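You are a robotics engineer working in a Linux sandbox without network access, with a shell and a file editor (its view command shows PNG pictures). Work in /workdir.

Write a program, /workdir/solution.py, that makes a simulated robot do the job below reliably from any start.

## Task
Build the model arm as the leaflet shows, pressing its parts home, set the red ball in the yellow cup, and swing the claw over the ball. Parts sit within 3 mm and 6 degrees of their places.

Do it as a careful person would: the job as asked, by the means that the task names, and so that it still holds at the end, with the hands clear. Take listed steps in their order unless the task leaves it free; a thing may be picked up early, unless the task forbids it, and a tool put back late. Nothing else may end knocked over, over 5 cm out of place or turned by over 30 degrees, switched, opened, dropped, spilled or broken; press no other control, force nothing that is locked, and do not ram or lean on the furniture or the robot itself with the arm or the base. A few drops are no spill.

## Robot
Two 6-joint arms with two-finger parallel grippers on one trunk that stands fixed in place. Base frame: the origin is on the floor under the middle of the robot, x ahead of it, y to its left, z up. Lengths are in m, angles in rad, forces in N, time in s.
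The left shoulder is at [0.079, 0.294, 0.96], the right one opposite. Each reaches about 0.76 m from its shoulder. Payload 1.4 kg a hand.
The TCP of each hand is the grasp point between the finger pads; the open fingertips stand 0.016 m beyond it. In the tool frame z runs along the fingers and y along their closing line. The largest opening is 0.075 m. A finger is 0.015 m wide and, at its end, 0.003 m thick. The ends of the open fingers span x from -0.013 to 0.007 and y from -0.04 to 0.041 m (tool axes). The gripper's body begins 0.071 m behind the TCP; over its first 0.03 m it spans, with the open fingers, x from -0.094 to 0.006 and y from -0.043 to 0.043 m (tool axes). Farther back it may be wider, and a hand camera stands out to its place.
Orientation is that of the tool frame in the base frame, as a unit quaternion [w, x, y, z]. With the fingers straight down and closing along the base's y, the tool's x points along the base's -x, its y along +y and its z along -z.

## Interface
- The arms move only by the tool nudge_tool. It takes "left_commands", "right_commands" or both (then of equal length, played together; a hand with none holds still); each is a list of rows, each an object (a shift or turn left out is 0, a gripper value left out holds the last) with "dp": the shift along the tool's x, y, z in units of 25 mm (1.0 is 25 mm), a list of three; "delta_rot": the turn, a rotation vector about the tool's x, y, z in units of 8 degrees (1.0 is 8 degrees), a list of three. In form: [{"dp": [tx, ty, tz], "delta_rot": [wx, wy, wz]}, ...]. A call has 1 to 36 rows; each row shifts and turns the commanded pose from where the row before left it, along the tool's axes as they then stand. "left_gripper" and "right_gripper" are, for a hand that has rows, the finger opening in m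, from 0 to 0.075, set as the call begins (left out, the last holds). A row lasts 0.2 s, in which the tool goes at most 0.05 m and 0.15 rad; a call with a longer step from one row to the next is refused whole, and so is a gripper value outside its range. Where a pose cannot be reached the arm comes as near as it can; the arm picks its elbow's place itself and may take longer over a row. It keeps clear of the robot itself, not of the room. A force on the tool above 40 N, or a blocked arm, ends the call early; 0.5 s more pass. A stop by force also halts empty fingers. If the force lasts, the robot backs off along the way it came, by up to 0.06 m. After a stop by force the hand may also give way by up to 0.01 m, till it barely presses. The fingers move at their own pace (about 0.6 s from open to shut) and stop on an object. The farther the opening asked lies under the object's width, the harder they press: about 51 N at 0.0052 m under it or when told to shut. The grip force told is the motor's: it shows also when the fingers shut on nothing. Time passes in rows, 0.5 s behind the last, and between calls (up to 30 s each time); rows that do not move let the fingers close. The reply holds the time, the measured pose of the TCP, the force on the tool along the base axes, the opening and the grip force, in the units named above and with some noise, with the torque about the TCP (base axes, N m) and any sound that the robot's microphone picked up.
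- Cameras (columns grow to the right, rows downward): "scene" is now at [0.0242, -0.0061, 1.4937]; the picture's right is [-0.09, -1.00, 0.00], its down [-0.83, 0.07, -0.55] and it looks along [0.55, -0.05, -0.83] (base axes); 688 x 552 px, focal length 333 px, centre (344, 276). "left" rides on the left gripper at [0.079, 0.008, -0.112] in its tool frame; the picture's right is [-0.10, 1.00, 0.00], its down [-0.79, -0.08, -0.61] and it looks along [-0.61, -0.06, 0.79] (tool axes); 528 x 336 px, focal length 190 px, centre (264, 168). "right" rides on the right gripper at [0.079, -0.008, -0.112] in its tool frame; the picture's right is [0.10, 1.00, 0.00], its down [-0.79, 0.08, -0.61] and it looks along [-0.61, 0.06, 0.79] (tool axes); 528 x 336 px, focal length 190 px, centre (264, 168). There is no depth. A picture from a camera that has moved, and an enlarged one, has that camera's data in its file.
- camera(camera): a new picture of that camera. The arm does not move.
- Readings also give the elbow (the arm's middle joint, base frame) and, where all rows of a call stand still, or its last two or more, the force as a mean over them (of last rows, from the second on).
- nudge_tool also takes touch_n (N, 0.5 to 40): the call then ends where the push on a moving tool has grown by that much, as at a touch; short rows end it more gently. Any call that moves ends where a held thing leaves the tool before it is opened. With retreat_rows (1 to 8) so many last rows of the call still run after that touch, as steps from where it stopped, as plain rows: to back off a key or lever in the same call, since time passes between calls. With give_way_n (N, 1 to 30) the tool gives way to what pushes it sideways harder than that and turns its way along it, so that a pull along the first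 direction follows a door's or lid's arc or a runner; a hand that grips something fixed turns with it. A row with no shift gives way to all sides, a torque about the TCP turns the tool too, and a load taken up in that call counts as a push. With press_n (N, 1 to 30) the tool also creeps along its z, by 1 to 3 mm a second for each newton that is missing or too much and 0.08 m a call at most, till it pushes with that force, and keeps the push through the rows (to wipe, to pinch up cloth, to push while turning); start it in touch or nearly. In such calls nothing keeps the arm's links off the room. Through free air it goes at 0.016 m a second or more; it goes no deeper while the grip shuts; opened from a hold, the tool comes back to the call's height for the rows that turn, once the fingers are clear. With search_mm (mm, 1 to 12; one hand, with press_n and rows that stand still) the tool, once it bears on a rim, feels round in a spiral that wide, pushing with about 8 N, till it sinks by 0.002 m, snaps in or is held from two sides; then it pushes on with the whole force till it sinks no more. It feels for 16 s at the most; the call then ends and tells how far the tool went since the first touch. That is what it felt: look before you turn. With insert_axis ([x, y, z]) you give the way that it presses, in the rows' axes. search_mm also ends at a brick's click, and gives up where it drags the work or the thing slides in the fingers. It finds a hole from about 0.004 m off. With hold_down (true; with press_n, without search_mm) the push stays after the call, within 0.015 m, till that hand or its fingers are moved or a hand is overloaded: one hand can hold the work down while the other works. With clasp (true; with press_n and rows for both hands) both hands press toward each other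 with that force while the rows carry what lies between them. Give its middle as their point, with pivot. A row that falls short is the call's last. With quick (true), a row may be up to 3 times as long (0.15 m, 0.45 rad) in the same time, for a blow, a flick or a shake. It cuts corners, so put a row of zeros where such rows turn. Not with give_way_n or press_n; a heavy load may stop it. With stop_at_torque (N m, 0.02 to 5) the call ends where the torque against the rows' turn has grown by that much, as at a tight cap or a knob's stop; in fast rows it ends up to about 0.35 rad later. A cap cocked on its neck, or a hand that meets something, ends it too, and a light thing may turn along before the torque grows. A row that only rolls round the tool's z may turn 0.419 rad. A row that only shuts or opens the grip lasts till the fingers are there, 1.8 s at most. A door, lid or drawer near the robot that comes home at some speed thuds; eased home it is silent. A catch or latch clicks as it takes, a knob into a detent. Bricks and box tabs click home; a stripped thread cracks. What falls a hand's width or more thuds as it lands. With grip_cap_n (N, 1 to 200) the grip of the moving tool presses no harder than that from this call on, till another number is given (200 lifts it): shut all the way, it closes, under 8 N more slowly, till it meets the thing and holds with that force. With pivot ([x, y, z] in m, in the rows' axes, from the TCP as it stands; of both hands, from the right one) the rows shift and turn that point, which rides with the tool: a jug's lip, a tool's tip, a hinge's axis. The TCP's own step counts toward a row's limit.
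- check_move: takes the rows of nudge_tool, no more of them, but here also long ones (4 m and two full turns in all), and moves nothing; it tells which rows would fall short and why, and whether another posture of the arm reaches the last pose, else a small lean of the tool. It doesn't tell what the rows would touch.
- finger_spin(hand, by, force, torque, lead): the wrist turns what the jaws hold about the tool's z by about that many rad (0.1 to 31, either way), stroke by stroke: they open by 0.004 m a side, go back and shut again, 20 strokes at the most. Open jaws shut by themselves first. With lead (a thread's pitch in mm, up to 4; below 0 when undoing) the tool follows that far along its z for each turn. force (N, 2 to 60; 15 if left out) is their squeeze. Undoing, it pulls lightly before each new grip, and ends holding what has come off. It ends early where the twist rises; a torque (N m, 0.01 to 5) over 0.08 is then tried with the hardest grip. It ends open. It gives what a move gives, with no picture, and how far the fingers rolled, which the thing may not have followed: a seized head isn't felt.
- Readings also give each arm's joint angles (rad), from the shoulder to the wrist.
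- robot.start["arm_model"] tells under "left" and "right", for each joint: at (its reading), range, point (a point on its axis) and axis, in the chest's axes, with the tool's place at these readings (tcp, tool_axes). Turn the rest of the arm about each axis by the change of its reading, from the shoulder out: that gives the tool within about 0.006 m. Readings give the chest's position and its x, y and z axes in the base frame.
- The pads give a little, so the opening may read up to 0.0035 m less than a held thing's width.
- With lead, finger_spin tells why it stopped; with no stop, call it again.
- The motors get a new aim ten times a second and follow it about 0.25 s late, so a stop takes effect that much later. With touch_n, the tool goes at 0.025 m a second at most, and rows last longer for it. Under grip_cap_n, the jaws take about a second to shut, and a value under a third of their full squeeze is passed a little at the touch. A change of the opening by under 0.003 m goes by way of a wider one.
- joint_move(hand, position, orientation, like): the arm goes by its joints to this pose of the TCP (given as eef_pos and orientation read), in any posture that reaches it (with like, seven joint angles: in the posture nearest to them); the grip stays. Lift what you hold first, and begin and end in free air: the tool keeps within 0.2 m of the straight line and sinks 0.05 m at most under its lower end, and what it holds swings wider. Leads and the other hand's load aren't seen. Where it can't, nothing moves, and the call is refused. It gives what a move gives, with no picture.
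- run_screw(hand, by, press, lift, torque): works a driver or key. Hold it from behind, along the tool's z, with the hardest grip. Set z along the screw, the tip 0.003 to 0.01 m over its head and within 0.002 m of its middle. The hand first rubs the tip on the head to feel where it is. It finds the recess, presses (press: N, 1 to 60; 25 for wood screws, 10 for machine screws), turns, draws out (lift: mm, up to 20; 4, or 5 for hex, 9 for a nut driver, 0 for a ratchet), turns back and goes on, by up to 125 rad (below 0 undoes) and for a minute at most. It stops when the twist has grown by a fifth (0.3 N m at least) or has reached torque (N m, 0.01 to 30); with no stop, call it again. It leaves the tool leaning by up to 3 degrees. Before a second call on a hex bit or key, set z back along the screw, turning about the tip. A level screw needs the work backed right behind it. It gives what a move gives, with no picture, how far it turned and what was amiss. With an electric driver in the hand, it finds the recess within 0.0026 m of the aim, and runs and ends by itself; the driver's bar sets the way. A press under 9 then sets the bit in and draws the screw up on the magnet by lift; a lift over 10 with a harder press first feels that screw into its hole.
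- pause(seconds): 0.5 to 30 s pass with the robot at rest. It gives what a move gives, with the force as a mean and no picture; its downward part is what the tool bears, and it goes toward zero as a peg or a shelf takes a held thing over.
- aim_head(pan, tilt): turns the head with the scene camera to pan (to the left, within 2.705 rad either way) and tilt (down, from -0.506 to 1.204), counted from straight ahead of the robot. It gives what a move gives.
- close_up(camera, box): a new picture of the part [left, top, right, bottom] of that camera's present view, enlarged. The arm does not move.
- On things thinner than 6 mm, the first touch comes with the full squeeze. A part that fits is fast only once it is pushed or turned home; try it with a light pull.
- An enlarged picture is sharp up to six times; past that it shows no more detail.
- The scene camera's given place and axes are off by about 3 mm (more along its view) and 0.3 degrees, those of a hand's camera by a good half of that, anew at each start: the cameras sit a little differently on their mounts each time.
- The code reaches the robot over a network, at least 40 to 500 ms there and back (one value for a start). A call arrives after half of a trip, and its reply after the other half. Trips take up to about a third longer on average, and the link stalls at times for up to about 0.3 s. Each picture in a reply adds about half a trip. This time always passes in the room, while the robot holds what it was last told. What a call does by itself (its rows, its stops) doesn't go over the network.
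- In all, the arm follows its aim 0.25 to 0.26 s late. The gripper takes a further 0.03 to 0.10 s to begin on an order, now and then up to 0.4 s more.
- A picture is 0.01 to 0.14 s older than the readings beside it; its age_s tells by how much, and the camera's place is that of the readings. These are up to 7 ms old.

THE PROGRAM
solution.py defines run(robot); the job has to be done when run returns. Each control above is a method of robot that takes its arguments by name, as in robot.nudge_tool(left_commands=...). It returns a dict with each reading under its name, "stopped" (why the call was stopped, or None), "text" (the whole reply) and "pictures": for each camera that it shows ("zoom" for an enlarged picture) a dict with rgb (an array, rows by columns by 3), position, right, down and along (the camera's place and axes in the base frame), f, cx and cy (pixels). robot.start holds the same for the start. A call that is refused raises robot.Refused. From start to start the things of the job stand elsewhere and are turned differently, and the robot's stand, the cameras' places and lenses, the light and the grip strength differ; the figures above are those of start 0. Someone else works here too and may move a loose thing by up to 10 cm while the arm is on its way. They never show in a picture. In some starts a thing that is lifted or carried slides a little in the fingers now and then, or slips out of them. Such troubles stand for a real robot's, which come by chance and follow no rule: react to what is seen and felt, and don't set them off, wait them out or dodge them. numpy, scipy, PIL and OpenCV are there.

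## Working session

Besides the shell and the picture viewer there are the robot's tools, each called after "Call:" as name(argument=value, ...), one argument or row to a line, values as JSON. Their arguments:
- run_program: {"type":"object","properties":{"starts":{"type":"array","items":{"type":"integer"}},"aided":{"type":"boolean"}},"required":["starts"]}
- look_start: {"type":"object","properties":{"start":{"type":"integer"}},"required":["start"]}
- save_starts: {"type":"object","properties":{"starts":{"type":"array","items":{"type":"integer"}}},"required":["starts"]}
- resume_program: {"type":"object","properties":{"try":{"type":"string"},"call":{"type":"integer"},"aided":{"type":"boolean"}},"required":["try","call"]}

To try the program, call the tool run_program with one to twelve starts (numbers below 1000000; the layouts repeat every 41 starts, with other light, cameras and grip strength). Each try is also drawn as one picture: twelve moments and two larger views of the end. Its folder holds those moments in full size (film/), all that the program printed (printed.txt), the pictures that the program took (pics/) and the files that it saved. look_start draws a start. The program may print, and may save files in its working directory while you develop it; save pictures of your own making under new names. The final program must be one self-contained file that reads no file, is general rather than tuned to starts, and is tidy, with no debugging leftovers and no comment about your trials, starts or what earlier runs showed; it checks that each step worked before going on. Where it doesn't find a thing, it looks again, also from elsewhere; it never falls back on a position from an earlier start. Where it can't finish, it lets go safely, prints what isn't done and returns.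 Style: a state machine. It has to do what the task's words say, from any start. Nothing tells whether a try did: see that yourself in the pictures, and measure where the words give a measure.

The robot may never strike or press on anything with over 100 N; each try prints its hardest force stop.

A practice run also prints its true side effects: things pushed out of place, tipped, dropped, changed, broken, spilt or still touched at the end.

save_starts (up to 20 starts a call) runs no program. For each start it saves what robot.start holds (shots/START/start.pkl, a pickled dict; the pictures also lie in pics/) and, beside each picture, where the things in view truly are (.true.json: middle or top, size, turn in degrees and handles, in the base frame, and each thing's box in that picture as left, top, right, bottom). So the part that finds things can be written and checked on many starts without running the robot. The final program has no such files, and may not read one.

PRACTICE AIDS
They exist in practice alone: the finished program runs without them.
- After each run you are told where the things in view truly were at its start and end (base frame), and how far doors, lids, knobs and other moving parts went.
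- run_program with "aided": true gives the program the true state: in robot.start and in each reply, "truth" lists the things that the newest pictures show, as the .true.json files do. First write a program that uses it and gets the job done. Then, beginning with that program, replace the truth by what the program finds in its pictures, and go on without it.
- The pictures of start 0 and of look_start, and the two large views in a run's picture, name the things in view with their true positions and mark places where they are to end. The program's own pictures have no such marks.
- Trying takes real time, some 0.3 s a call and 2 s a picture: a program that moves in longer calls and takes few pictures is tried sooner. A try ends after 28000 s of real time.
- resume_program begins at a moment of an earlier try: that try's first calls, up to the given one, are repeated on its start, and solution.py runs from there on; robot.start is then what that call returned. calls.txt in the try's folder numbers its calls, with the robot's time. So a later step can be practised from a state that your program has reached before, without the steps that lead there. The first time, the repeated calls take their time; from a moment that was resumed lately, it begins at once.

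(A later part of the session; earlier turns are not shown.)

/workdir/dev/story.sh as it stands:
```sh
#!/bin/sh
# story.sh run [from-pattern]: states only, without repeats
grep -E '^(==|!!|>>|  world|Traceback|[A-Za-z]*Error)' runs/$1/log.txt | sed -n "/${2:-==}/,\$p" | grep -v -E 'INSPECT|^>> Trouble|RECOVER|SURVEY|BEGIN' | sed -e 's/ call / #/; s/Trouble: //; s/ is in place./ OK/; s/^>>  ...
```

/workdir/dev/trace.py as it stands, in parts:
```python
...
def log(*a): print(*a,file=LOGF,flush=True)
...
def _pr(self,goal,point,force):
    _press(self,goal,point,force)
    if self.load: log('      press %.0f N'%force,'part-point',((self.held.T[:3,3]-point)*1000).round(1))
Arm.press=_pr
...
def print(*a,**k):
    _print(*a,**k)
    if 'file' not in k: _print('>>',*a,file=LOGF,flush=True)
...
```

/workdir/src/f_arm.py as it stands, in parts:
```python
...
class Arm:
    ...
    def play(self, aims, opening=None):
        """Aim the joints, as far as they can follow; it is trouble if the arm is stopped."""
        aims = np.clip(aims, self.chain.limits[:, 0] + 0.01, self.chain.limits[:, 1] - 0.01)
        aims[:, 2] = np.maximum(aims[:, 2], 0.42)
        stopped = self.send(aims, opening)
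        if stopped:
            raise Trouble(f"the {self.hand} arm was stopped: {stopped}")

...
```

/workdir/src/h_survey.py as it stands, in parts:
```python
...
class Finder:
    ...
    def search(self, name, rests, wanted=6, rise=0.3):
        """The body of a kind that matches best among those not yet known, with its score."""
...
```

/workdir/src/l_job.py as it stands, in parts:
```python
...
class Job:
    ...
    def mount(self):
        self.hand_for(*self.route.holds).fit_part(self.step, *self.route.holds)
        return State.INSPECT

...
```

```bash
cd /workdir; awk '/call 211 MOUNT/,/call 249/' runs/023_start15/log.txt | grep -v "fit#" | cut -c1-150 | awk '/seat:|^      |==|!!|snap|is_fast/' | tr '\n' ';' | sed 's/  */ /g; s/part-point//g'; echo; for r in runs/023_start*; do echo -n "$r: "; awk '/MOUNT/{n=$6; f=""} /snap/{s=1} /^      (press|lean|wiggle)/{ if(s){printf "%s:%s%s ", substr(n,1,4), substr($1,1,1), $2; s=0}}' $r/log.txt; echo; done
```

```text
== 259 call 211 MOUNT cup R(433,-326,16)t13/g58 c0.1 route 3.1; seat: part is off [-0.2 -2.0 47.4 | 0.4 -0.8 -0.0] swing 54.9 grip [1.0 -0.7 3.2 | -0.2 3.4 -0.0]; seat: part is off [2.5 -0.5 12.9 | 0.0 -1.2 -0.0] swing 54.9 grip [1.1 -0.8 3.1 | -0.1 3.8 0.0]; lean 1.0 N  [-1.4 0.8 6.3]; lean 3.0 N  [-1.1 0.9 6. ]; wiggle 1.2 N  [-0.2 -0. 0.9]; press 2 N  [-0. 0.7 0.6]; press 4 N  [0.1 0.4 0.4]; press 6 N  [0.9 0.1 0.7]; press 8 N  [0.7 0.5 0.4]; press 10 N  [0.4 0.3 0.4]; press 12 N  [0.5 0.2 0.4]; press 14 N  [ 0.1 0.5 -0.1]; seat: part is off [0.3 0.4 0.6 | -0.2 -0.1 0.0] swing 54.9 grip [1.0 -0.8 3.1 | -0.2 4.0 -0.0]; press 2 N  [-0.5 0. 0.3]; press 4 N  [-0.3 0.1 0.3]; press 6 N  [0.7 0.3 0.4]; press 8 N  [0.5 0.3 0.4]; press 10 N  [ 0.7 -0.2 -0.5]; press 12 N  [0.6 0.1 0. ]; press 14 N  [ 0.4 -0.2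 0.1]; 299 r relax<is_fast<fit_part n1 at [ 435. -326.8 777.7] w38.0 F [-0.1, 1.1, 1.0] ; 300 r go<is_fast<fit_part n5 at [ 434.5 -325.9 782. ] miss [0.5 -0.9 2.7 | -0.1 -0.3 -0.1] w38.0 F [1.3, 0.3, -0.6] ; seat: part is off [-1.6 0.0 13.5 | -0.2 1.2 -0.0] swing 54.9 grip [1.0 -0.8 3.1 | -0.1 3.5 -0.0]; seat: part is off [1.7 -0.1 12.2 | -0.1 0.2 0.0] swing 54.9 grip [1.1 -0.7 3.0 | -0.1 3.8 -0.0]; lean 1.0 N  [-1.5 -0. 6.2]; lean 3.0 N  [-0.7 0.5 0.8]; 307 r press<press_home<fit_part n2 at [ 436. -325.8 777.9] w38.0 F [6.8, 0.8, -0.3] ['heard: snap']; press 2 N  [0.8 0.2 1. ];== 312 call 248 INSPECT ;== 312 call 249 PICK blue L(505,244,5)t44/g45 c0.3 route 2.1;
runs/023_start0: cup:p2 blue:p2 cont:p2 oran:p2 stru:p6 boom:p4 gree:p2 
runs/023_start1: cup:p2 blue:p2 cont:p2 oran:p2 stru:p2 boom:p2 gree:p2 
runs/023_start11: cup:p2 blue:p2 cont:p2 oran:p2 stru:p4 boom:l3.0 gree:p2 
runs/023_start12: cup:p2 blue:l3.0 cont:p2 oran:p2 stru:p2 boom:w1.2 gree:p2 
runs/023_start13: cup:p2 blue:w1.2 cont:p2 oran:p2 stru:p2 boom:p2 gree:p2 
runs/023_start15: cup:p2 blue:p2 cont:p2 oran:p2 stru:p4 boom:p2 gree:p2 
runs/023_start16: cup:w1.2 blue:p2 cont:p2 oran:p4 stru:p4 boom:p4 gree:p2 
runs/023_start18: cup:p2 blue:p2 cont:p2 oran:p6 stru:p2 boom:p2 gree:p2 
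runs/023_start2: cup:p2 blue:p2 cont:p2 oran:p2 stru:p2 boom:p2 gree:p2 
runs/023_start5: cup:p2 blue:p2 cont:p6 oran:p2 stru:w1.2 boom:p2 gree:p2 
runs/023_start6: cup:p2 blue:p2 cont:w1.2 oran:p4 stru:p4 boom:p2 gree:p4 
runs/023_start7: cup:p2 blue:p2 cont:p2 oran:p4 stru:p6 boom:p2 gree:p2 
```

```bash
cd /workdir; for r in runs/023_start*; do echo -n "$r: "; grep -E "fit#.* (inspect|<listcomp>) " $r/log.txt | awk 'NR%3==1{printf "%s:%s ", substr($3,1,4), $6}'; echo; done; grep -E "fit#.* inspect " runs/023_start15/log.txt | head -3; grep -n "heard" runs/023_start15/log.txt | cut -c1-160; sed -n '/^def cup/,/^def /p' src/c_parts.py src/b_shapes.py
```

```text
runs/023_start0: cup:-0.0 blue:-0.1 cont:-0.1 oran:-0.3 stru:-0.3 boom:1.7 weig:-0.8 weig:-0.6 gree:-0.2 jaw:-0.1 jaw:-4.5 jaw:0.7 ball:-0.6 
runs/023_start1: cup:0.3 blue:1.0 cont:0.3 oran:0.7 stru:-0.3 boom:0.3 weig:0.8 weig:0.4 gree:1.4 jaw:0.4 jaw:0.3 ball:-0.2 
runs/023_start11: cup:0.5 blue:0.7 cont:-0.0 oran:0.6 stru:-0.2 boom:0.7 weig:-0.5 weig:0.7 gree:-0.2 jaw:-0.7 jaw:0.6 ball:-0.1 
runs/023_start12: cup:0.5 blue:0.8 cont:-0.1 oran:-0.1 stru:0.8 boom:1.0 weig:-1.0 weig:-0.2 gree:-0.4 jaw:0.3 jaw:0.2 ball:-0.2 
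runs/023_start13: cup:0.0 blue:0.6 cont:0.1 oran:0.7 stru:0.3 boom:0.6 weig:-1.9 weig:0.9 gree:0.3 jaw:-0.3 jaw:0.9 ball:-1.0 
runs/023_start15: cup:1.6 blue:0.3 cont:0.0 oran:0.7 stru:0.7 boom:-0.2 weig:0.2 weig:0.2 gree:-0.2 jaw:-0.3 
runs/023_start16: cup:0.1 blue:0.9 cont:-0.2 oran:0.3 stru:0.0 boom:0.4 weig:-0.8 weig:-0.6 gree:-0.5 jaw:-0.1 jaw:-2.4 ball:-0.1 
runs/023_start18: cup:0.4 blue:0.9 cont:-0.3 oran:0.6 stru:0.0 boom:0.8 weig:-0.8 weig:0.1 gree:1.9 jaw:0.3 jaw:0.3 ball:-0.7 
runs/023_start2: cup:0.6 blue:1.0 cont:-0.0 oran:0.1 stru:-0.1 boom:0.4 weig:-1.5 weig:-1.1 gree:0.0 jaw:0.3 jaw:-2.4 ball:-0.5 
runs/023_start5: cup:0.4 blue:0.7 cont:0.2 oran:0.4 stru:0.2 boom:0.3 weig:-0.6 weig:0.4 gree:1.3 jaw:-0.8 jaw:1.0 ball:-0.1 
runs/023_start6: cup:0.3 blue:1.0 cont:-0.2 oran:0.7 stru:0.2 boom:0.4 weig:-0.5 weig:0.5 gree:-0.4 jaw:-0.1 jaw:0.0 ball:-1.0 
runs/023_start7: cup:0.3 blue:-0.1 cont:-0.1 oran:0.9 stru:-0.1 boom:-0.1 weig:-0.3 weig:-0.2 gree:0.1 jaw:-0.2 jaw:0.0 ball:-0.7 
     fit#29/64 inspect cup [-0.2 -0.0 1.6 | 0.5 -0.4 -0.1] m0.99 n150
     fit#29/65 inspect cup [-0.2 -0.0 1.6 | 0.5 -0.4 -0.1] m0.99 n150
     fit#29/66 inspect cup [-0.2 -0.0 1.6 | 0.5 -0.4 -0.1] m0.99 n150
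402:   307 r press<press_home<fit_part n2 at [ 436.  -325.8  777.9]  w38.0 F [6.8, 0.8, -0.3] ['heard: snap']
404:   308 r relax<let_go<fit_part n2 at [ 434.9 -325.8  777.9]  w38.0 F [-1.9, -0.3, 1.2] ['heard: pop']
867:   606 r press<press_home<fit_part n2 at [ 380.7 -236.4  775.3]  w27.3 F [-1.1, -2.1, 4.4] ['heard: snap']
911:   650 l press<press_home<fit_part n2 at [427.6 -88.6 774.3]  w47.8 F [1.6, -2.0, 4.5] ['heard: snap']
1133:   788 l press<press_home<fit_part n2 at [ 426.1 -158.7  790.2]  w27.1 F [4.8, -10.1, -1.1] ['heard: snap']
1191:   854 r press<press_home<fit_part n2 at [ 434.1 -168.3  831.3]  w19.0 F [-3.8, -2.8, 5.2] ['heard: snap']
1286:   968 r press<press_home<fit_part n2 at [ 448.9 -178.3  894.4]  w19.5 F [7.2, 2.3, 2.7] ['heard: snap']
1463:   1116 r press<press_home<fit_part n2 at [ 479.5 -198.8  912.7]  w27.5 F [7.8, 3.5, 2.6] ['heard: snap']
def cup():
    shape = Shape()
    shape.prism(ring(0, 0, 20, 36), 0, 20, "yellow", 0.5)
    shape.mark(ring(0, 0, 15, 36), 20, "amber")
    return shape.done()


def weight():
```

```bash
cd /workdir; awk '/call 262 MOUNT/,/call 389/' runs/023_start15/log.txt | grep -v "fit#" | cut -c1-150 | awk '/seat:|^      |==|!!|snap|is_fast|grip_hi/' | tr '\n' ';' | sed 's/  */ /g; s/part-point//g; s/seat: part is off/\n OFF/g; s/press /p/g; s/ N / /g' | cut -c1-330
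```

```text
== 337 call 262 MOUNT blue L(382,-239,16)t45/g45 c0.2 route 0.2; 
 OFF [-7.1 6.6 42.5 | 1.7 1.7 -1.0] swing 55.6 grip [0.4 2.6 -0.8 | 0.0 -1.1 -0.4]; 
 OFF [-0.9 3.9 14.7 | 1.1 -0.1 0.3] swing 55.6 grip [0.2 2.6 -1.6 | -0.0 -1.6 -0.5]; 
 OFF [2.3 -0.2 18.3 | 0.7 -0.8 -0.0] swing 56.5 grip [0.6 2.6 -1.7 | -0.1 -2.4 -0.3]; 
 OFF [-0.4 -1.6 13.9 | -0.2 0.0 -0.4] swing 55.3 grip [0.1 2.6 -1.5 | -0.0 -1.8 -0.4]; lean 1.0  [-1.2 -1.7 10.7]; lean 3.0  [-1. -1.8 10.3]; wiggle 1.2  [-0.3 -2.3 11.4]; wiggle 2.4  [ 1. -2.5 11.5]; 
 OFF [1.0 -1.8 11.7 | -0.3 0.4 -0.1] swing 55.0 grip [0.1 2.7 -1.4 | -0.1 -1.9 -0.4]; 
 OFF [1.0 -1.3 11.8 | -0.0 0.5 0.0] swing 54.9 grip [0.2 2.7 -1.6 | -0.0 -2.1 -0.5]; lean 1.0  [-0.8 -0.5 10.6]; lean 3.0  [-0.3 -0.5 10.4]; wiggle 1.2  [ 2.1 -1.8 11.3]; wiggle 2.4  [ 1.7 -1.4 11.4]; 
 OFF [2.4 -0.3 10.9 | 1.1 -0.4 0.0] swing 54.8 grip [-0.2 2.7 -0.9 | -0.3 -3.4 -0.4]; 
 OFF [0.5 2.2 14.5 | 0.4 0.2 0.2] swing 55.0 grip [-0.1 2.7 -1.3 | -0.1 -1.9 -0.5]; 
 OFF [4.7 -1.6 19.1 | -0.2 -0.8 -0.3] swing 55.0 grip [0.6 2.6 -1.7 | 0.0 -2.5 -0.3]; 
 OFF [2.1 -1.9 14.7 | 0.6 -0.1 -0.0] swing 55.0 grip [-0.1 2.7 -0.8 | -0.2 -3.2 -0.4]; lean 1.0  [ 0.1 -1.3 9.9]; lean 3.0  [-0.8 -2.7 9.9]; wiggle 1.2  [ 1.5 -2.7 11.1]; wiggle 2.4  [ 1.3 -2.8 11.3]; 
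 OFF [3.2 -1.3 12.2 | -0.8 0.2 0.2] swing 54.8 grip [0.2 2.6 -1.6 | 0.1 -2.5 -0.4]; 
 OFF [2.9 -0.8 13.3 | -0.0 -0.0 0.3] swing 54.7 grip [-0.0 2.7 -1.2 | -0.2 -3.0 -0.5]; 
 OFF [-2.0 -1.5 13.4 | 0.2 1.0 -0.6] swing 54.7 grip [-0.4 2.7 -0.9 | -0.2 -3.6 -0.5]; 
 OFF [-1.4 -0.6 13.6 | -0.8 1.0 -0.3] swing 54.7 grip [-0.0 2.7 -1.5 | -0.2 -2.1 -0.5]; lean 1.0  [-0.2 -0.9 10.6]; lean 3.0  [ 0.2 -2. 10.2]; wiggle 1.2  [ 2.9 -2.6 11.2]; wiggle 2.4  [ 2. -3.4 11.2]; 
 OFF [2.6 -3.1 13.3 | 1.0 -0.2 0.2] swing 54.8 grip [0.1 2.7 -1.2 | 0.1 -3.3 -0.5]; 
 OFF [3.3 -3.6 17.2 | -0.5 -0.5 -0.0] swing 55.3 grip [0.7 2.6 -1.3 | -0.2 -2.0 -0.3]; 
 OFF [2.1 0.2 14.3 | 1.1 -0.1 0.8] swing 54.9 grip [-0.0 2.6 -1.3 | -0.2 -2.2 -0.7]; 
 OFF [0.7 -0.9 15.8 | -0.3 0.1 -0.2] swing 54.6 grip [0.1 2.7 -0.8 | 0.1 -1.0 -0.5]; 
 OFF [0.8 -1.9 19.0 | 0.6 0.1 -0.3] swing 55.8 grip [-0.0 2.6 -1.4 | -0.0 -2.1 -0.5]; 
 OFF [1.5 -0.1 18.1 | 1.1 -0.6 -0.8] swing 56.2 grip [0.1 2.6 -1.4 | -0.1 -2.1 -0.4]; lean 1.0  [-0.5 -1.4 9.8]; lean 3.0  [-0. -3.1 9.7]; wiggle 1.2  [ 3.1 -3. 11.7]; wiggle 2.4  [ 2.3 -3. 11.4]; 
 OFF [2.3 -0.2 11.3 | 0.2 -0.3 0.2] swing 55.5 grip [-0.2 2.7 -1.5 | -0.1 -2.7 -0.5]; 
 OFF [2.9 -0.8 17.5 | -0.2 -0.3 0.3] swing 55.1 grip [-0.1 2.7 -1.5 | -0.0 -2.5 -0.5]; 
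 OFF [0.5 -2.1 12.0 | -0.5 0.1 -0.3] swing 54.9 grip [-0.0 2.7 -1.7 | -0.1 -2.6 -0.5]; lean 1.0  [ 0.7 -1.3 10.8]; lean 3.0  [ 0.3 -1.8 10.6]; wiggle 1.2  [ 2.2 -2.3 11.3]; wiggle 2.4  [ 2.1 -2.5 11.3]; 
 OFF [1.8 -4.6 12.8 | -0.1 -0.0 -0.0] swing 54.7 grip [-0.1 2.7 -1.5 | -0.0 -2.8 -0.5];!! Trouble: the blue motor does not go home;== 515 call 376 RECOVER ;== 517 call 377 SURVEY ;== 528 call 389 STAGE blue L(392,40,5)t47/g45 c0.2 route 3.9;
```

```bash
cd /workdir; cat > dev/mounts.py <<'EOF'
import sys,re,glob,numpy as np
for r in sorted(glob.glob('runs/%s_start*'%sys.argv[1])):
    out=[]; cur=None
    for l in open(r+'/log.txt'):
        if l.startswith('=='):
            if cur: out.append('%s %s%s y%+.1f n%d'%(cur[0][:4],cur[1],cur[2],np.median(cur[3]) if cur[3] else 9,cur[4])); cur=None
            m=re.search(r'MOUNT (\w+) ([LR])\(.*\)(t\d+)',l)
            if m: cur=[m[1],m[2],m[3],[],0]
        elif cur and 'seat:' in l: cur[3].append(float(l.split('grip [')[1].split()[1]))
        elif cur and l.startswith('      lean 1.0'): cur[4]+=1
    print(r[9:],' | '.join(o for o in out if len(sys.argv)<3 or not o.endswith('n1')))
EOF
python3 dev/mounts.py 023; C=2 S=1 python3 dev/show.py 023_start15 9 29 33 36
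```

```text
start0 cup Rt50 y+1.2 n1 | blue Rt38 y+0.5 n1 | cont Lt38 y-0.8 n1 | oran Lt44 y-1.3 n1 | stru Lt51 y-1.2 n1 | boom Rt44 y+1.7 n1 | weig Rt30 y+1.2 n1 | weig Rt21 y+1.4 n1 | gree Rt30 y+0.6 n1 | jaw Rt45 y+0.6 n1 | jaw Rt39 y-0.5 n6 | jaw Rt39 y-0.5 n4 | jaw Rt59 y+0.0 n1 | ball Rt10 y+1.1 n1
start1 cup Rt30 y-1.2 n1 | blue Rt20 y-1.1 n2 | cont Rt10 y+0.1 n1 | oran Rt10 y+9.0 n0 | oran Rt10 y-1.2 n1 | stru Rt11 y-1.5 n1 | boom Rt21 y-1.3 n1 | weig Rt10 y-1.3 n1 | weig Rt11 y-1.4 n1 | gree Rt1 y+0.7 n1 | jaw Rt20 y-0.9 n2 | jaw Rt38 y+0.3 n1 | ball Rt38 y-1.4 n1
start11 cup Rt30 y-2.6 n1 | blue Rt10 y-2.8 n1 | cont Lt20 y+0.1 n1 | oran Lt37 y-0.3 n1 | stru Rt1 y-2.7 n1 | boom Lt38 y-0.4 n1 | weig Rt10 y-2.6 n1 | weig Lt38 y-0.4 n1 | gree Rt20 y-1.4 n1 | jaw Rt30 y-0.2 n6 | jaw Rt30 y+2.7 n1 | jaw Rt30 y-1.3 n1 | ball Rt0 y-2.9 n1
start12 cup Rt0 y-0.6 n1 | blue Rt38 y-0.6 n1 | cont Lt43 y-1.7 n1 | oran Lt50 y+0.2 n1 | stru Rt45 y-0.6 n1 | boom Rt43 y-0.1 n1 | weig Rt20 y-0.7 n1 | weig Rt21 y-0.8 n1 | gree Rt38 y+0.8 n1 | jaw Rt38 y+0.9 n1 | jaw Rt37 y-1.6 n1 | ball Rt49 y-0.6 n1
start13 cup Rt44 y+0.4 n1 | blue Lt30 y-2.4 n1 | cont Lt10 y-0.8 n1 | oran Lt20 y-2.1 n1 | stru Lt32 y-2.0 n1 | boom Lt38 y-1.9 n1 | weig Rt21 y+0.3 n1 | weig Lt30 y-2.0 n1 | gree Lt44 y-1.9 n1 | jaw Rt44 y-1.6 n1 | jaw Rt38 y+0.7 n1 | ball Rt10 y+0.2 n1
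start15 cup Rt13 y-0.7 n6 | cup Rt13 y-0.8 n2 | blue Lt45 y+2.7 n6 | blue Rt0 y-0.7 n1 | cont Lt20 y-0.3 n1 | oran Lt28 y+2.8 n5 | stru Rt38 y-0.6 n1 | boom Rt10 y-0.8 n1 | weig Rt10 y-0.7 n1 | weig Rt20 y-0.9 n1 | gree Rt19 y+0.2 n1 | jaw Rt29 y-0.7 n2 | jaw Rt9 y-0.5 n6
start16 cup Rt0 y-0.6 n1 | blue Rt10 y+0.6 n6 | blue Rt10 y+0.5 n1 | cont Rt30 y-1.1 n1 | oran Rt0 y-0.4 n1 | stru Rt0 y-0.5 n1 | boom Rt20 y-0.6 n1 | weig Rt21 y-0.7 n1 | weig Rt45 y-0.5 n1 | gree Rt17 y+0.7 n1 | jaw Rt44 y-0.4 n1 | jaw Rt30 y+1.0 n3 | jaw Rt31 y+1.1 n1 | ball Rt1 y-0.6 n1
start18 cup Rt38 y-0.7 n1 | blue Rt20 y+0.4 n1 | cont Lt51 y+0.3 n1 | oran Rt21 y-0.5 n1 | stru Rt20 y-0.5 n1 | boom Rt38 y-0.4 n1 | weig Rt21 y-0.8 n1 | weig Rt21 y-0.8 n1 | gree Rt30 y-0.6 n1 | jaw Rt37 y+0.3 n1 | jaw Rt30 y-0.6 n1 | ball Rt10 y-0.6 n1
start2 cup Rt29 y+1.7 n1 | blue Rt11 y-1.4 n1 | cont Rt10 y-0.5 n1 | oran Rt38 y+1.8 n1 | stru Rt11 y+1.7 n1 | boom Rt31 y+2.0 n1 | weig Rt9 y+1.9 n1 | weig Rt19 y+1.8 n1 | gree Rt30 y-0.8 n1 | jaw Rt60 y+0.5 n1 | jaw Rt37 y+0.2 n1 | ball Rt30 y+1.6 n1
start5 cup Rt38 y+2.2 n1 | blue Lt44 y+1.5 n1 | cont Lt20 y+0.2 n1 | oran Lt30 y+1.6 n1 | stru Lt38 y+1.8 n1 | boom Lt38 y+1.8 n1 | weig Rt20 y+2.3 n1 | weig Lt39 y+1.9 n1 | gree Rt21 y+2.4 n2 | jaw Rt29 y+0.1 n3 | jaw Rt31 y-1.6 n1 | ball Rt0 y+2.0 n1
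start6 cup Rt19 y-0.2 n1 | blue Rt21 y+0.2 n1 | cont Lt43 y-1.0 n1 | oran Rt30 y-0.9 n1 | stru Rt38 y+0.1 n1 | boom Rt21 y-0.1 n1 | weig Rt20 y-0.4 n1 | weig Lt50 y-0.6 n1 | gree Rt19 y+1.2 n1 | jaw Rt19 y+0.0 n1 | jaw Rt45 y-0.1 n2 | ball Rt19 y-0.2 n1
start7 cup Rt10 y-1.0 n1 | blue Rt43 y-0.2 n1 | cont Lt52 y-2.1 n4 | oran Rt30 y-0.2 n1 | stru Rt1 y-0.6 n6 | stru Rt6 y-0.9 n6 | stru Rt16 y-0.8 n1 | boom Rt11 y-1.0 n1 | weig Rt10 y-0.9 n1 | weig Rt11 y-0.9 n1 | gree Rt10 y+0.3 n1 | jaw Rt38 y+0.0 n1 | jaw Rt10 y-0.9 n2 | ball Rt19 y-0.9 n1
```

View /tmp/m.png

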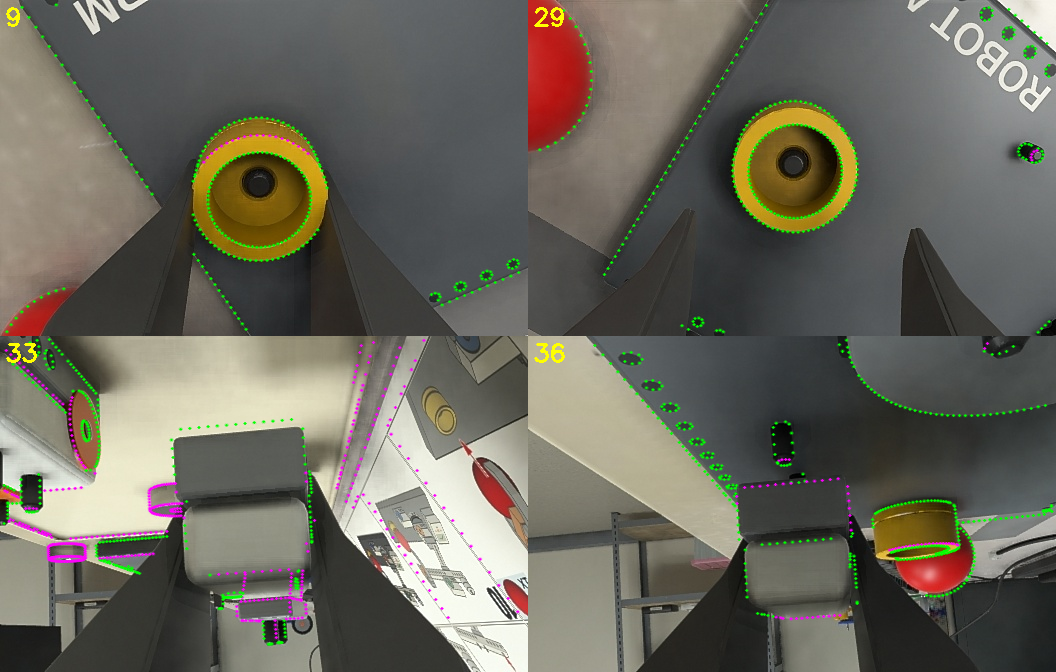

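```bash
cd /workdir; cat > dev/mount.sh <<'EOF'
#!/bin/sh
# mount.sh RUN CALL : compact story of one mount
awk -v c="call $2 MOUNT" 'index($0,c){p=1;print;next} p&&/^==/{exit} p' runs/$1/log.txt | grep -v "fit#" | cut -c1-150 | awk '/seat:|^      |==|!!|heard|is_fast|grip_hi/' | sed 's/^.*heard/ heard/; s/^.*\(go<is_fast\|go<grip_higher\).*miss/ \1/; /relax<is_fast/d; /play.*grip_hi/d' | tr '\n' ';' | sed 's/  */ /g; s/part-point//g; s/seat: part is off/\n OFF/g; s/press /p/g; s/lean /l/g; s/wiggle /w/g; s/ N / /g; s/swing [-0-9.]* //g' | cut -c1-${W:-260}; echo
EOF
chmod +x dev/mount.sh; grep -h "MOUNT strut" runs/023_start7/log.txt; grep -h "MOUNT blue" runs/023_start16/log.txt; c=$(grep -h "MOUNT strut" runs/023_start7/log.txt | awk '{print $4}' | head -1); dev/mount.sh 023_start7 $c | head -14;  c=$(grep -h "MOUNT blue" runs/023_start16/log.txt | awk '{print $4}' | head -1); dev/mount.sh 023_start16 $c | head -12; grep -l "pop" runs/0[12]*/log.txt
```

```text
== 328 call 206 MOUNT strut R(437,-257,60)t1/g38 c0.1 route 0.1
== 462 call 302 MOUNT strut R(437,-257,60)t6/g38 c0.1 route 3.1
== 628 call 410 MOUNT strut R(437,-257,60)t16/g38 c0.1 route 0.1
== 151 call 73 MOUNT blue R(417,-333,16)t10/g48 c0.3 route 0.3
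== 318 call 183 MOUNT blue R(417,-333,16)t10/g48 c0.2 route 3.2
== 328 call 206 MOUNT strut R(437,-257,60)t1/g38 c0.1 route 0.1; 
 OFF [23.7 20.6 51.0 | -2.7 -4.4 0.2] grip [-2.0 -0.4 -0.8 | -0.7 6.1 0.1]; 
 OFF [4.9 -0.2 15.6 | -0.2 -1.6 0.2] grip [-2.0 -0.4 -0.9 | -0.5 6.5 -0.0]; 
 OFF [2.7 -0.1 16.2 | -0.1 -1.2 0.1] grip [-2.0 -0.4 -0.9 | -0.6 6.4 -0.1]; l1.0  [-0.3 0.5 8.7]; l3.0  [ 0.1 -0.2 8.6]; w1.2  [ 0.4 -0. 9. ]; w2.4  [ 0.9 -0.3 8.9]; 
 OFF [0.6 -0.3 9.0 | -0.2 0.0 0.4] grip [-2.1 -0.5 -0.8 | -0.5 6.5 0.0]; 
 OFF [-0.2 -0.5 16.2 | -0.2 0.0 0.0] grip [-2.0 -0.5 -0.9 | -0.5 6.4 0.0]; 
 OFF [2.8 -0.6 15.9 | -0.1 -0.5 0.1] grip [-2.1 -0.5 -0.8 | -0.5 6.4 -0.1]; l1.0  [-1.7 -0.5 9. ]; l3.0  [-0.8 -0.3 8.8]; w1.2  [0. 0.1 8.8]; w2.4  [ 0.3 -0.4 8.7]; 
 OFF [-0.2 -1.3 9.0 | -0.2 -0.0 -0.6] grip [-2.0 -0.6 -0.8 | -0.4 6.5 -0.1]; 
 OFF [-0.8 -1.3 14.4 | -0.3 -0.1 -0.4] grip [-2.0 -0.6 -0.8 | -0.4 6.5 0.0]; 
 OFF [3.5 -0.6 13.8 | -0.0 -0.8 0.4] grip [-2.1 -0.6 -0.8 | -0.3 6.4 -0.0]; l1.0  [-0.3 -0.9 8.6]; l3.0  [-0. -0.6 8.4]; w1.2  [ 0.5 -0. 8.9]; w2.4  [ 1.6 -0.8 8.7]; 
 OFF [2.1 -0.6 8.8 | -0.0 -0.1 0.2] grip [-2.1 -0.7 -0.7 | -0.3 6.4 -0.1]; 
 OFF [2.7 -0.9 16.4 | -0.2 0.1 -0.0] grip [-2.1 -0.6 -0.8 | -0.1 6.5 0.1]; 
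 OFF [1.3 0.1 17.1 | 0.2 0.3 0.0] grip [-2.1 -0.7 -0.8 | -0.4 6.5 -0.0]; l1.0  [-0.2 -0.8 9.2]; l3.0  [-0.2 -0.9 9. ]; w1.2  [ 0.9 -0.3 8.7]; w2.4  [ 1.1 -0.3 8.8]; 
 OFF [-1.1 -0.7 9.0 | -0.1 -0.2 -0.4] grip [-2.1 -0.7 -0.8 | -0.2 6.5 0.0]; 
== 151 call 73 MOUNT blue R(417,-333,16)t10/g48 c0.3 route 0.3; 
 OFF [3.6 -0.4 56.0 | -0.3 -0.9 -0.8] grip [-0.3 0.7 1.0 | -0.0 0.4 0.6]; 
 OFF [-1.0 -2.4 30.3 | -0.1 0.0 0.0] grip [-0.8 0.3 1.1 | 0.2 0.3 0.3]; 
 OFF [0.5 -4.1 24.4 | -2.0 -0.8 -1.0] grip [1.7 -0.1 0.4 | 0.4 0.9 0.9]; 
 OFF [1.5 -8.4 18.8 | -1.5 -0.8 -0.3] grip [1.0 0.2 1.2 | -0.0 1.2 0.9]; 
 OFF [2.9 -8.0 17.5 | 0.1 -1.5 1.0] grip [0.6 0.6 1.2 | -0.3 0.3 -0.8]; l1.0  [ 3.8 -8.1 14.5]; l3.0  [ 3.8 -8. 14.3]; w1.2  [ 4.1 -8.6 15.1]; w2.4  [ 4.7 -8.2 14.8]; 
 OFF [4.6 -9.0 14.8 | -1.8 -0.7 -0.6] grip [0.4 0.6 1.8 | -0.1 0.6 -1.0]; 
 OFF [4.7 -8.9 14.8 | -1.9 -0.7 -0.5] grip [0.4 0.6 1.9 | -0.0 0.7 -1.2]; l1.0  [ 4.2 -9.2 13.4]; l3.0  [ 4.3 -9.1 13.1]; w1.2  [ 4.7 -9.6 13.9]; w2.4  [ 4.8 -9.4 14. ]; 
 OFF [5.3 -8.9 14.6 | -1.7 -1.1 -1.0] grip [0.4 0.6 1.9 | -0.2 0.5 -0.9]; 
 OFF [3.5 -8.7 15.9 | -1.8 -0.7 -0.8] grip [0.5 0.6 2.0 | -0.1 0.7 -1.0]; l1.0  [ 2.5 -8.9 13. ]; l3.0  [ 2.5 -8.7 12.9]; w1.2  [ 2.9 -9.7 13.6]; w2.4  [ 3.2 -10. 13.7]; 
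 OFF [4.5 -9.0 14.3 | -1.5 -0.7 -0.7] grip [0.3 0.6 2.0 | -0.0 0.7 -1.1]; 
 OFF [3.4 -8.0 18.2 | -1.2 -0.9 -0.8] grip [0.4 0.6 1.9 | -0.2 0.7 -1.0]; l1.0  [ 3.9 -8. 12.6]; l3.0  [ 4. -8.2 12.6]; w1.2  [ 3.8 -9. 13.4]; w2.4  [ 4.1 -8.9 13. ]; 
runs/022_start7/log.txt
runs/023_start15/log.txt
```

```bash
cd /workdir; awk 'index($0,"call 73 MOUNT"){p=1} p' runs/023_start16/log.txt | cut -c1-160 | head -42; awk 'index($0,"call 206 MOUNT"){p=1} p' runs/023_start7/log.txt | grep "fit#" | cut -c1-160 | head -14
```

```text
== 151 call 73 MOUNT blue R(417,-333,16)t10/g48 c0.3 route 0.3
   163 r travel<hover<fit_part n31 at [ 418.8 -349.6  839.5] miss [-0.1 -0.1 -0.8 | 0.6 0.7 0.1] w27.3 F [-0.7, -0.3, -1.3] 
     fit#18/108 find_load blue [-0.7 -0.6 -0.1 | 0.0 -0.0 -0.6] m0.38 n142
     fit#18/109 find_self 3 [-3.3 0.4 -2.8 | -0.0 0.2 0.5] m0.92 n657
     fit#18/110 find_model turntable [-0.0 0.0 0.0 | 0.0 -0.0 0.4] m0.89 n156
    seat: part is off [3.6 -0.4 56.0 | -0.3 -0.9 -0.8] swing 56.0 grip [-0.3 0.7 1.0 | -0.0 0.4 0.6]
   166 r go<align<fit_part n9 at [ 417.2 -349.8  815.6] miss [4.4 -0.1 -13.4 | 0.0 -0.7 0.1] w26.8 F [0.7, -0.4, 7.5] 
     fit#19/111 find_load blue [-0.2 -1.0 -0.3 | 0.1 0.2 -0.3] m0.36 n127
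     fit#19/112 find_self 3 [-0.1 1.8 -1.0 | 0.1 -0.1 0.2] m0.91 n530
     fit#19/113 find_model turntable [0.0 0.0 0.0 | -0.0 -0.0 0.2] m0.92 n147
    seat: part is off [-1.0 -2.4 30.3 | -0.1 0.0 0.0] swing 56.2 grip [-0.8 0.3 1.1 | 0.2 0.3 0.3]
   168 r go<align<fit_part n5 at [ 417.9 -355.3  810.5] miss [3.3 5.8 -8.1 | 1.3 -0.0 0.5] w26.8 F [-2.5, -0.8, 5.3] 
     fit#20/114 find_load blue [0.1 1.6 0.4 | -0.5 0.3 -0.9] m0.38 n118
     fit#20/115 find_self 3 [0.1 -0.2 -0.2 | -0.1 -0.0 -0.1] m0.92 n447
     fit#20/116 find_model turntable [0.0 0.0 0.0 | -0.0 -0.0 -0.1] m0.96 n124
    seat: part is off [0.5 -4.1 24.4 | -2.0 -0.8 -1.0] swing 56.1 grip [1.7 -0.1 0.4 | 0.4 0.9 0.9]
   170 r go<align<fit_part n5 at [ 419.3 -359.2  805.9] miss [1.6 7.2 -4.2 | 1.3 -0.6 0.4] w26.8 F [3.3, -0.8, 4.9] 
     fit#21/117 find_load blue [-0.2 0.7 -0.3 | -0.8 -0.1 -0.9] m0.47 n119
     fit#21/118 find_self 3 [0.0 -0.6 0.2 | -0.1 -0.1 -0.0] m0.93 n387
     fit#21/119 find_model turntable [-0.0 0.0 0.0 | -0.0 -0.0 -0.0] m0.96 n111
    seat: part is off [1.5 -8.4 18.8 | -1.5 -0.8 -0.3] swing 56.1 grip [1.0 0.2 1.2 | -0.0 1.2 0.9]
   172 r line_up<align<fit_part n3 at [ 419.9 -357.6  805.5] miss [1.1 5.8 -3.8 | 2.1 -0.2 -0.2] w26.8 F [-0.2, -0.9, 5.4] 
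   173 r line_up<align<fit_part n3 at [ 420.  -357.6  805.6] miss [2.6 5.7 -0.5 | 1.8 -0.6 0.0] w26.8 F [0.6, -1.5, 3.7] 
   174 r line_up<align<fit_part n3 at [ 420.2 -359.   803.9] miss [0.7 7.3 -2.3 | 1.9 -0.0 0.2] w26.8 F [-0.2, -2.0, 5.7] 
   176 r line_up<align<fit_part n3 at [ 421.1 -358.8  803.8] miss [0.7 6.7 -0.3 | 1.8 -0.2 0.2] w26.8 F [1.1, -3.0, 3.7] 
   177 r line_up<align<fit_part n3 at [ 421.1 -358.5  803.9] miss [1.1 7.4 -0.1 | 0.4 -0.1 0.9] w26.8 F [1.6, -3.6, 4.2] 
   178 r line_up<align<fit_part n3 at [ 421.1 -359.1  804.1] miss [0.7 7.0 -0.6 | 2.0 -0.1 0.1] w26.8 F [-0.4, -2.8, 2.0] 
     fit#22/120 find_load blue [-0.6 0.4 -0.4 | 0.1 -0.3 0.8] m0.47 n134
     fit#22/121 find_self 3 [-0.1 -0.4 0.1 | -0.0 -0.0 0.1] m0.92 n366
     fit#22/122 find_model turntable [-0.0 0.0 0.0 | -0.0 -0.0 -0.1] m0.96 n109
    seat: part is off [2.9 -8.0 17.5 | 0.1 -1.5 1.0] swing 55.9 grip [0.6 0.6 1.2 | -0.3 0.3 -0.8]
   180 r line_up<align<fit_part n3 at [ 420.9 -358.4  804.2] miss [1.2 7.4 -0.3 | 0.5 -0.2 0.4] w26.8 F [0.8, -3.2, 4.0] 
   182 r line_up<align<fit_part n3 at [ 420.9 -357.8  804.5] miss [1.5 7.0 -0.3 | 1.1 -0.3 0.6] w26.8 F [-0.3, -1.3, 4.5] 
   183 r line_up<align<fit_part n3 at [ 421.6 -358.   804.1] miss [0.7 6.7 -0.2 | 1.8 -0.1 0.1] w26.8 F [1.0, -1.9, 2.2] 
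   184 r line_up<align<fit_part n3 at [ 421.4 -358.5  803.9] miss [0.8 7.0 -0.3 | 1.6 -0.2 0.3] w26.8 F [0.3, -1.3, 1.5] 
   186 r line_up<align<fit_part n3 at [ 421.3 -358.7  803.6] miss [0.8 6.8 -0.2 | 1.6 -0.1 0.4] w26.8 F [0.0, -2.1, 2.1] 
   187 r line_up<align<fit_part n3 at [ 422.1 -358.3  803.6] miss [-0.1 7.3 0.0 | 0.6 0.2 0.5] w26.8 F [2.2, -2.6, 4.2] 
   188 r lean<find_pegs<fit_part n2 at [ 421.8 -358.4  801.1]  w26.8 F [-4.3, 1.0, 15.5] 
      lean 1.0 N part-point [ 3.8 -8.1 14.5]
   189 r lean<find_pegs<fit_part n2 at [ 421.9 -358.3  800.9]  w26.8 F [-4.7, -0.6, 15.9] 
      lean 3.0 N part-point [ 3.8 -8.  14.3]
   193 r wiggle<find_pegs<fit_part n18 at [ 421.9 -358.8  801.8]  w26.8 F [-0.2, -2.3, 9.4] 
     fit#47/191 find_load strut [1.6 -0.6 0.1 | -1.5 -3.2 0.0] m0.61 n136
     fit#47/192 find_self 5 [-3.4 -0.5 -1.0 | -0.1 0.5 0.2] m0.94 n1259
     fit#47/193 find_model 2 [-0.0 -0.0 0.0 | 0.0 -0.0 -0.9] m0.92 n287
     fit#47/194 find_seat orange [-0.1 -0.1 0.1 | -0.0 0.0 0.1] m0.88 n160
     fit#48/195 find_load strut [1.6 -0.7 0.1 | -1.8 -3.4 0.0] m0.70 n135
     fit#48/196 find_self 5 [-1.0 0.3 -0.3 | -0.0 0.1 -0.1] m0.93 n1122
     fit#48/197 find_model 2 [0.0 -0.0 0.0 | 0.0 -0.0 0.2] m0.95 n224
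     fit#48/198 find_seat orange [-0.2 -0.1 -0.1 | -0.0 -0.0 0.0] m0.82 n94
     fit#49/199 find_load strut [1.7 -0.7 0.2 | -1.7 -3.5 0.0] m0.65 n135
     fit#49/200 find_self 5 [0.2 -0.1 0.1 | -0.0 -0.1 0.1] m0.94 n1065
     fit#49/201 find_model 2 [0.0 -0.0 0.0 | 0.0 -0.0 0.1] m0.93 n226
     fit#49/202 find_seat orange [-0.0 -0.3 -0.0 | 0.0 0.0 0.0] m0.79 n88
     fit#50/203 find_load strut [1.8 -0.6 -0.0 | -1.8 -3.4 -0.0] m0.67 n133
     fit#50/204 find_self 5 [-0.1 -0.5 -0.1 | -0.1 -0.0 -0.0] m0.93 n1056
```

```bash
cd /workdir; C=2 S=1 python3 dev/show.py 023_start16 18r 21; cp /tmp/m.png /tmp/ma.png; C=2 S=1 python3 dev/show.py 023_start7 46 49; python3 -c "
import cv2,numpy as np
a=cv2.imread('/tmp/ma.png');b=cv2.imread('/tmp/m.png');cv2.imwrite('/tmp/m.png',np.vstack([a,b]))"; dev/story.sh 023_start16 | cut -c1-330 | head -12
```

```text
  world leaf(677,-37,131) boar(492,76,33) ball(527,-517,26) cup(625,242,10) cont(526,226,20) boom(427,148,26) stru(560,44,47) oran(370,-10,21) blue(500,62,20) gree(424,-1
== 0 #12 PICK cup L(625,242,-0)t30/g58 c0.3 route 5.4
== 52 #24 STAGE cup L(452,-80,5)t30/g58 c0.0 route 4.0
== 73 #36 PICK cup R(452,-78,5)t0/g58 c0.2 route 0.3
== 102 #49 MOUNT cup R(472,-417,16)t0/g58 c0.1 route 0.1
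   ok cup OK
== 123 #60 PICK blue R(500,62,5)t16/g48L c1.9 route 3.2
== 151 #73 MOUNT blue R(417,-333,16)t10/g48 c0.3 route 0.3
!! the blue motor does not go home
  world leaf(677,-37,131) boar(492,76,33) ball(527,-517,26) cont(526,226,20) boom(427,148,26) stru(560,44,47) oran(370,-10,21) gree(424,-17,20) weig(501,171,10) weig(492,
== 318 #183 MOUNT blue R(417,-333,16)t10/g48 c0.2 route 3.2
   ok blue motor OK
```

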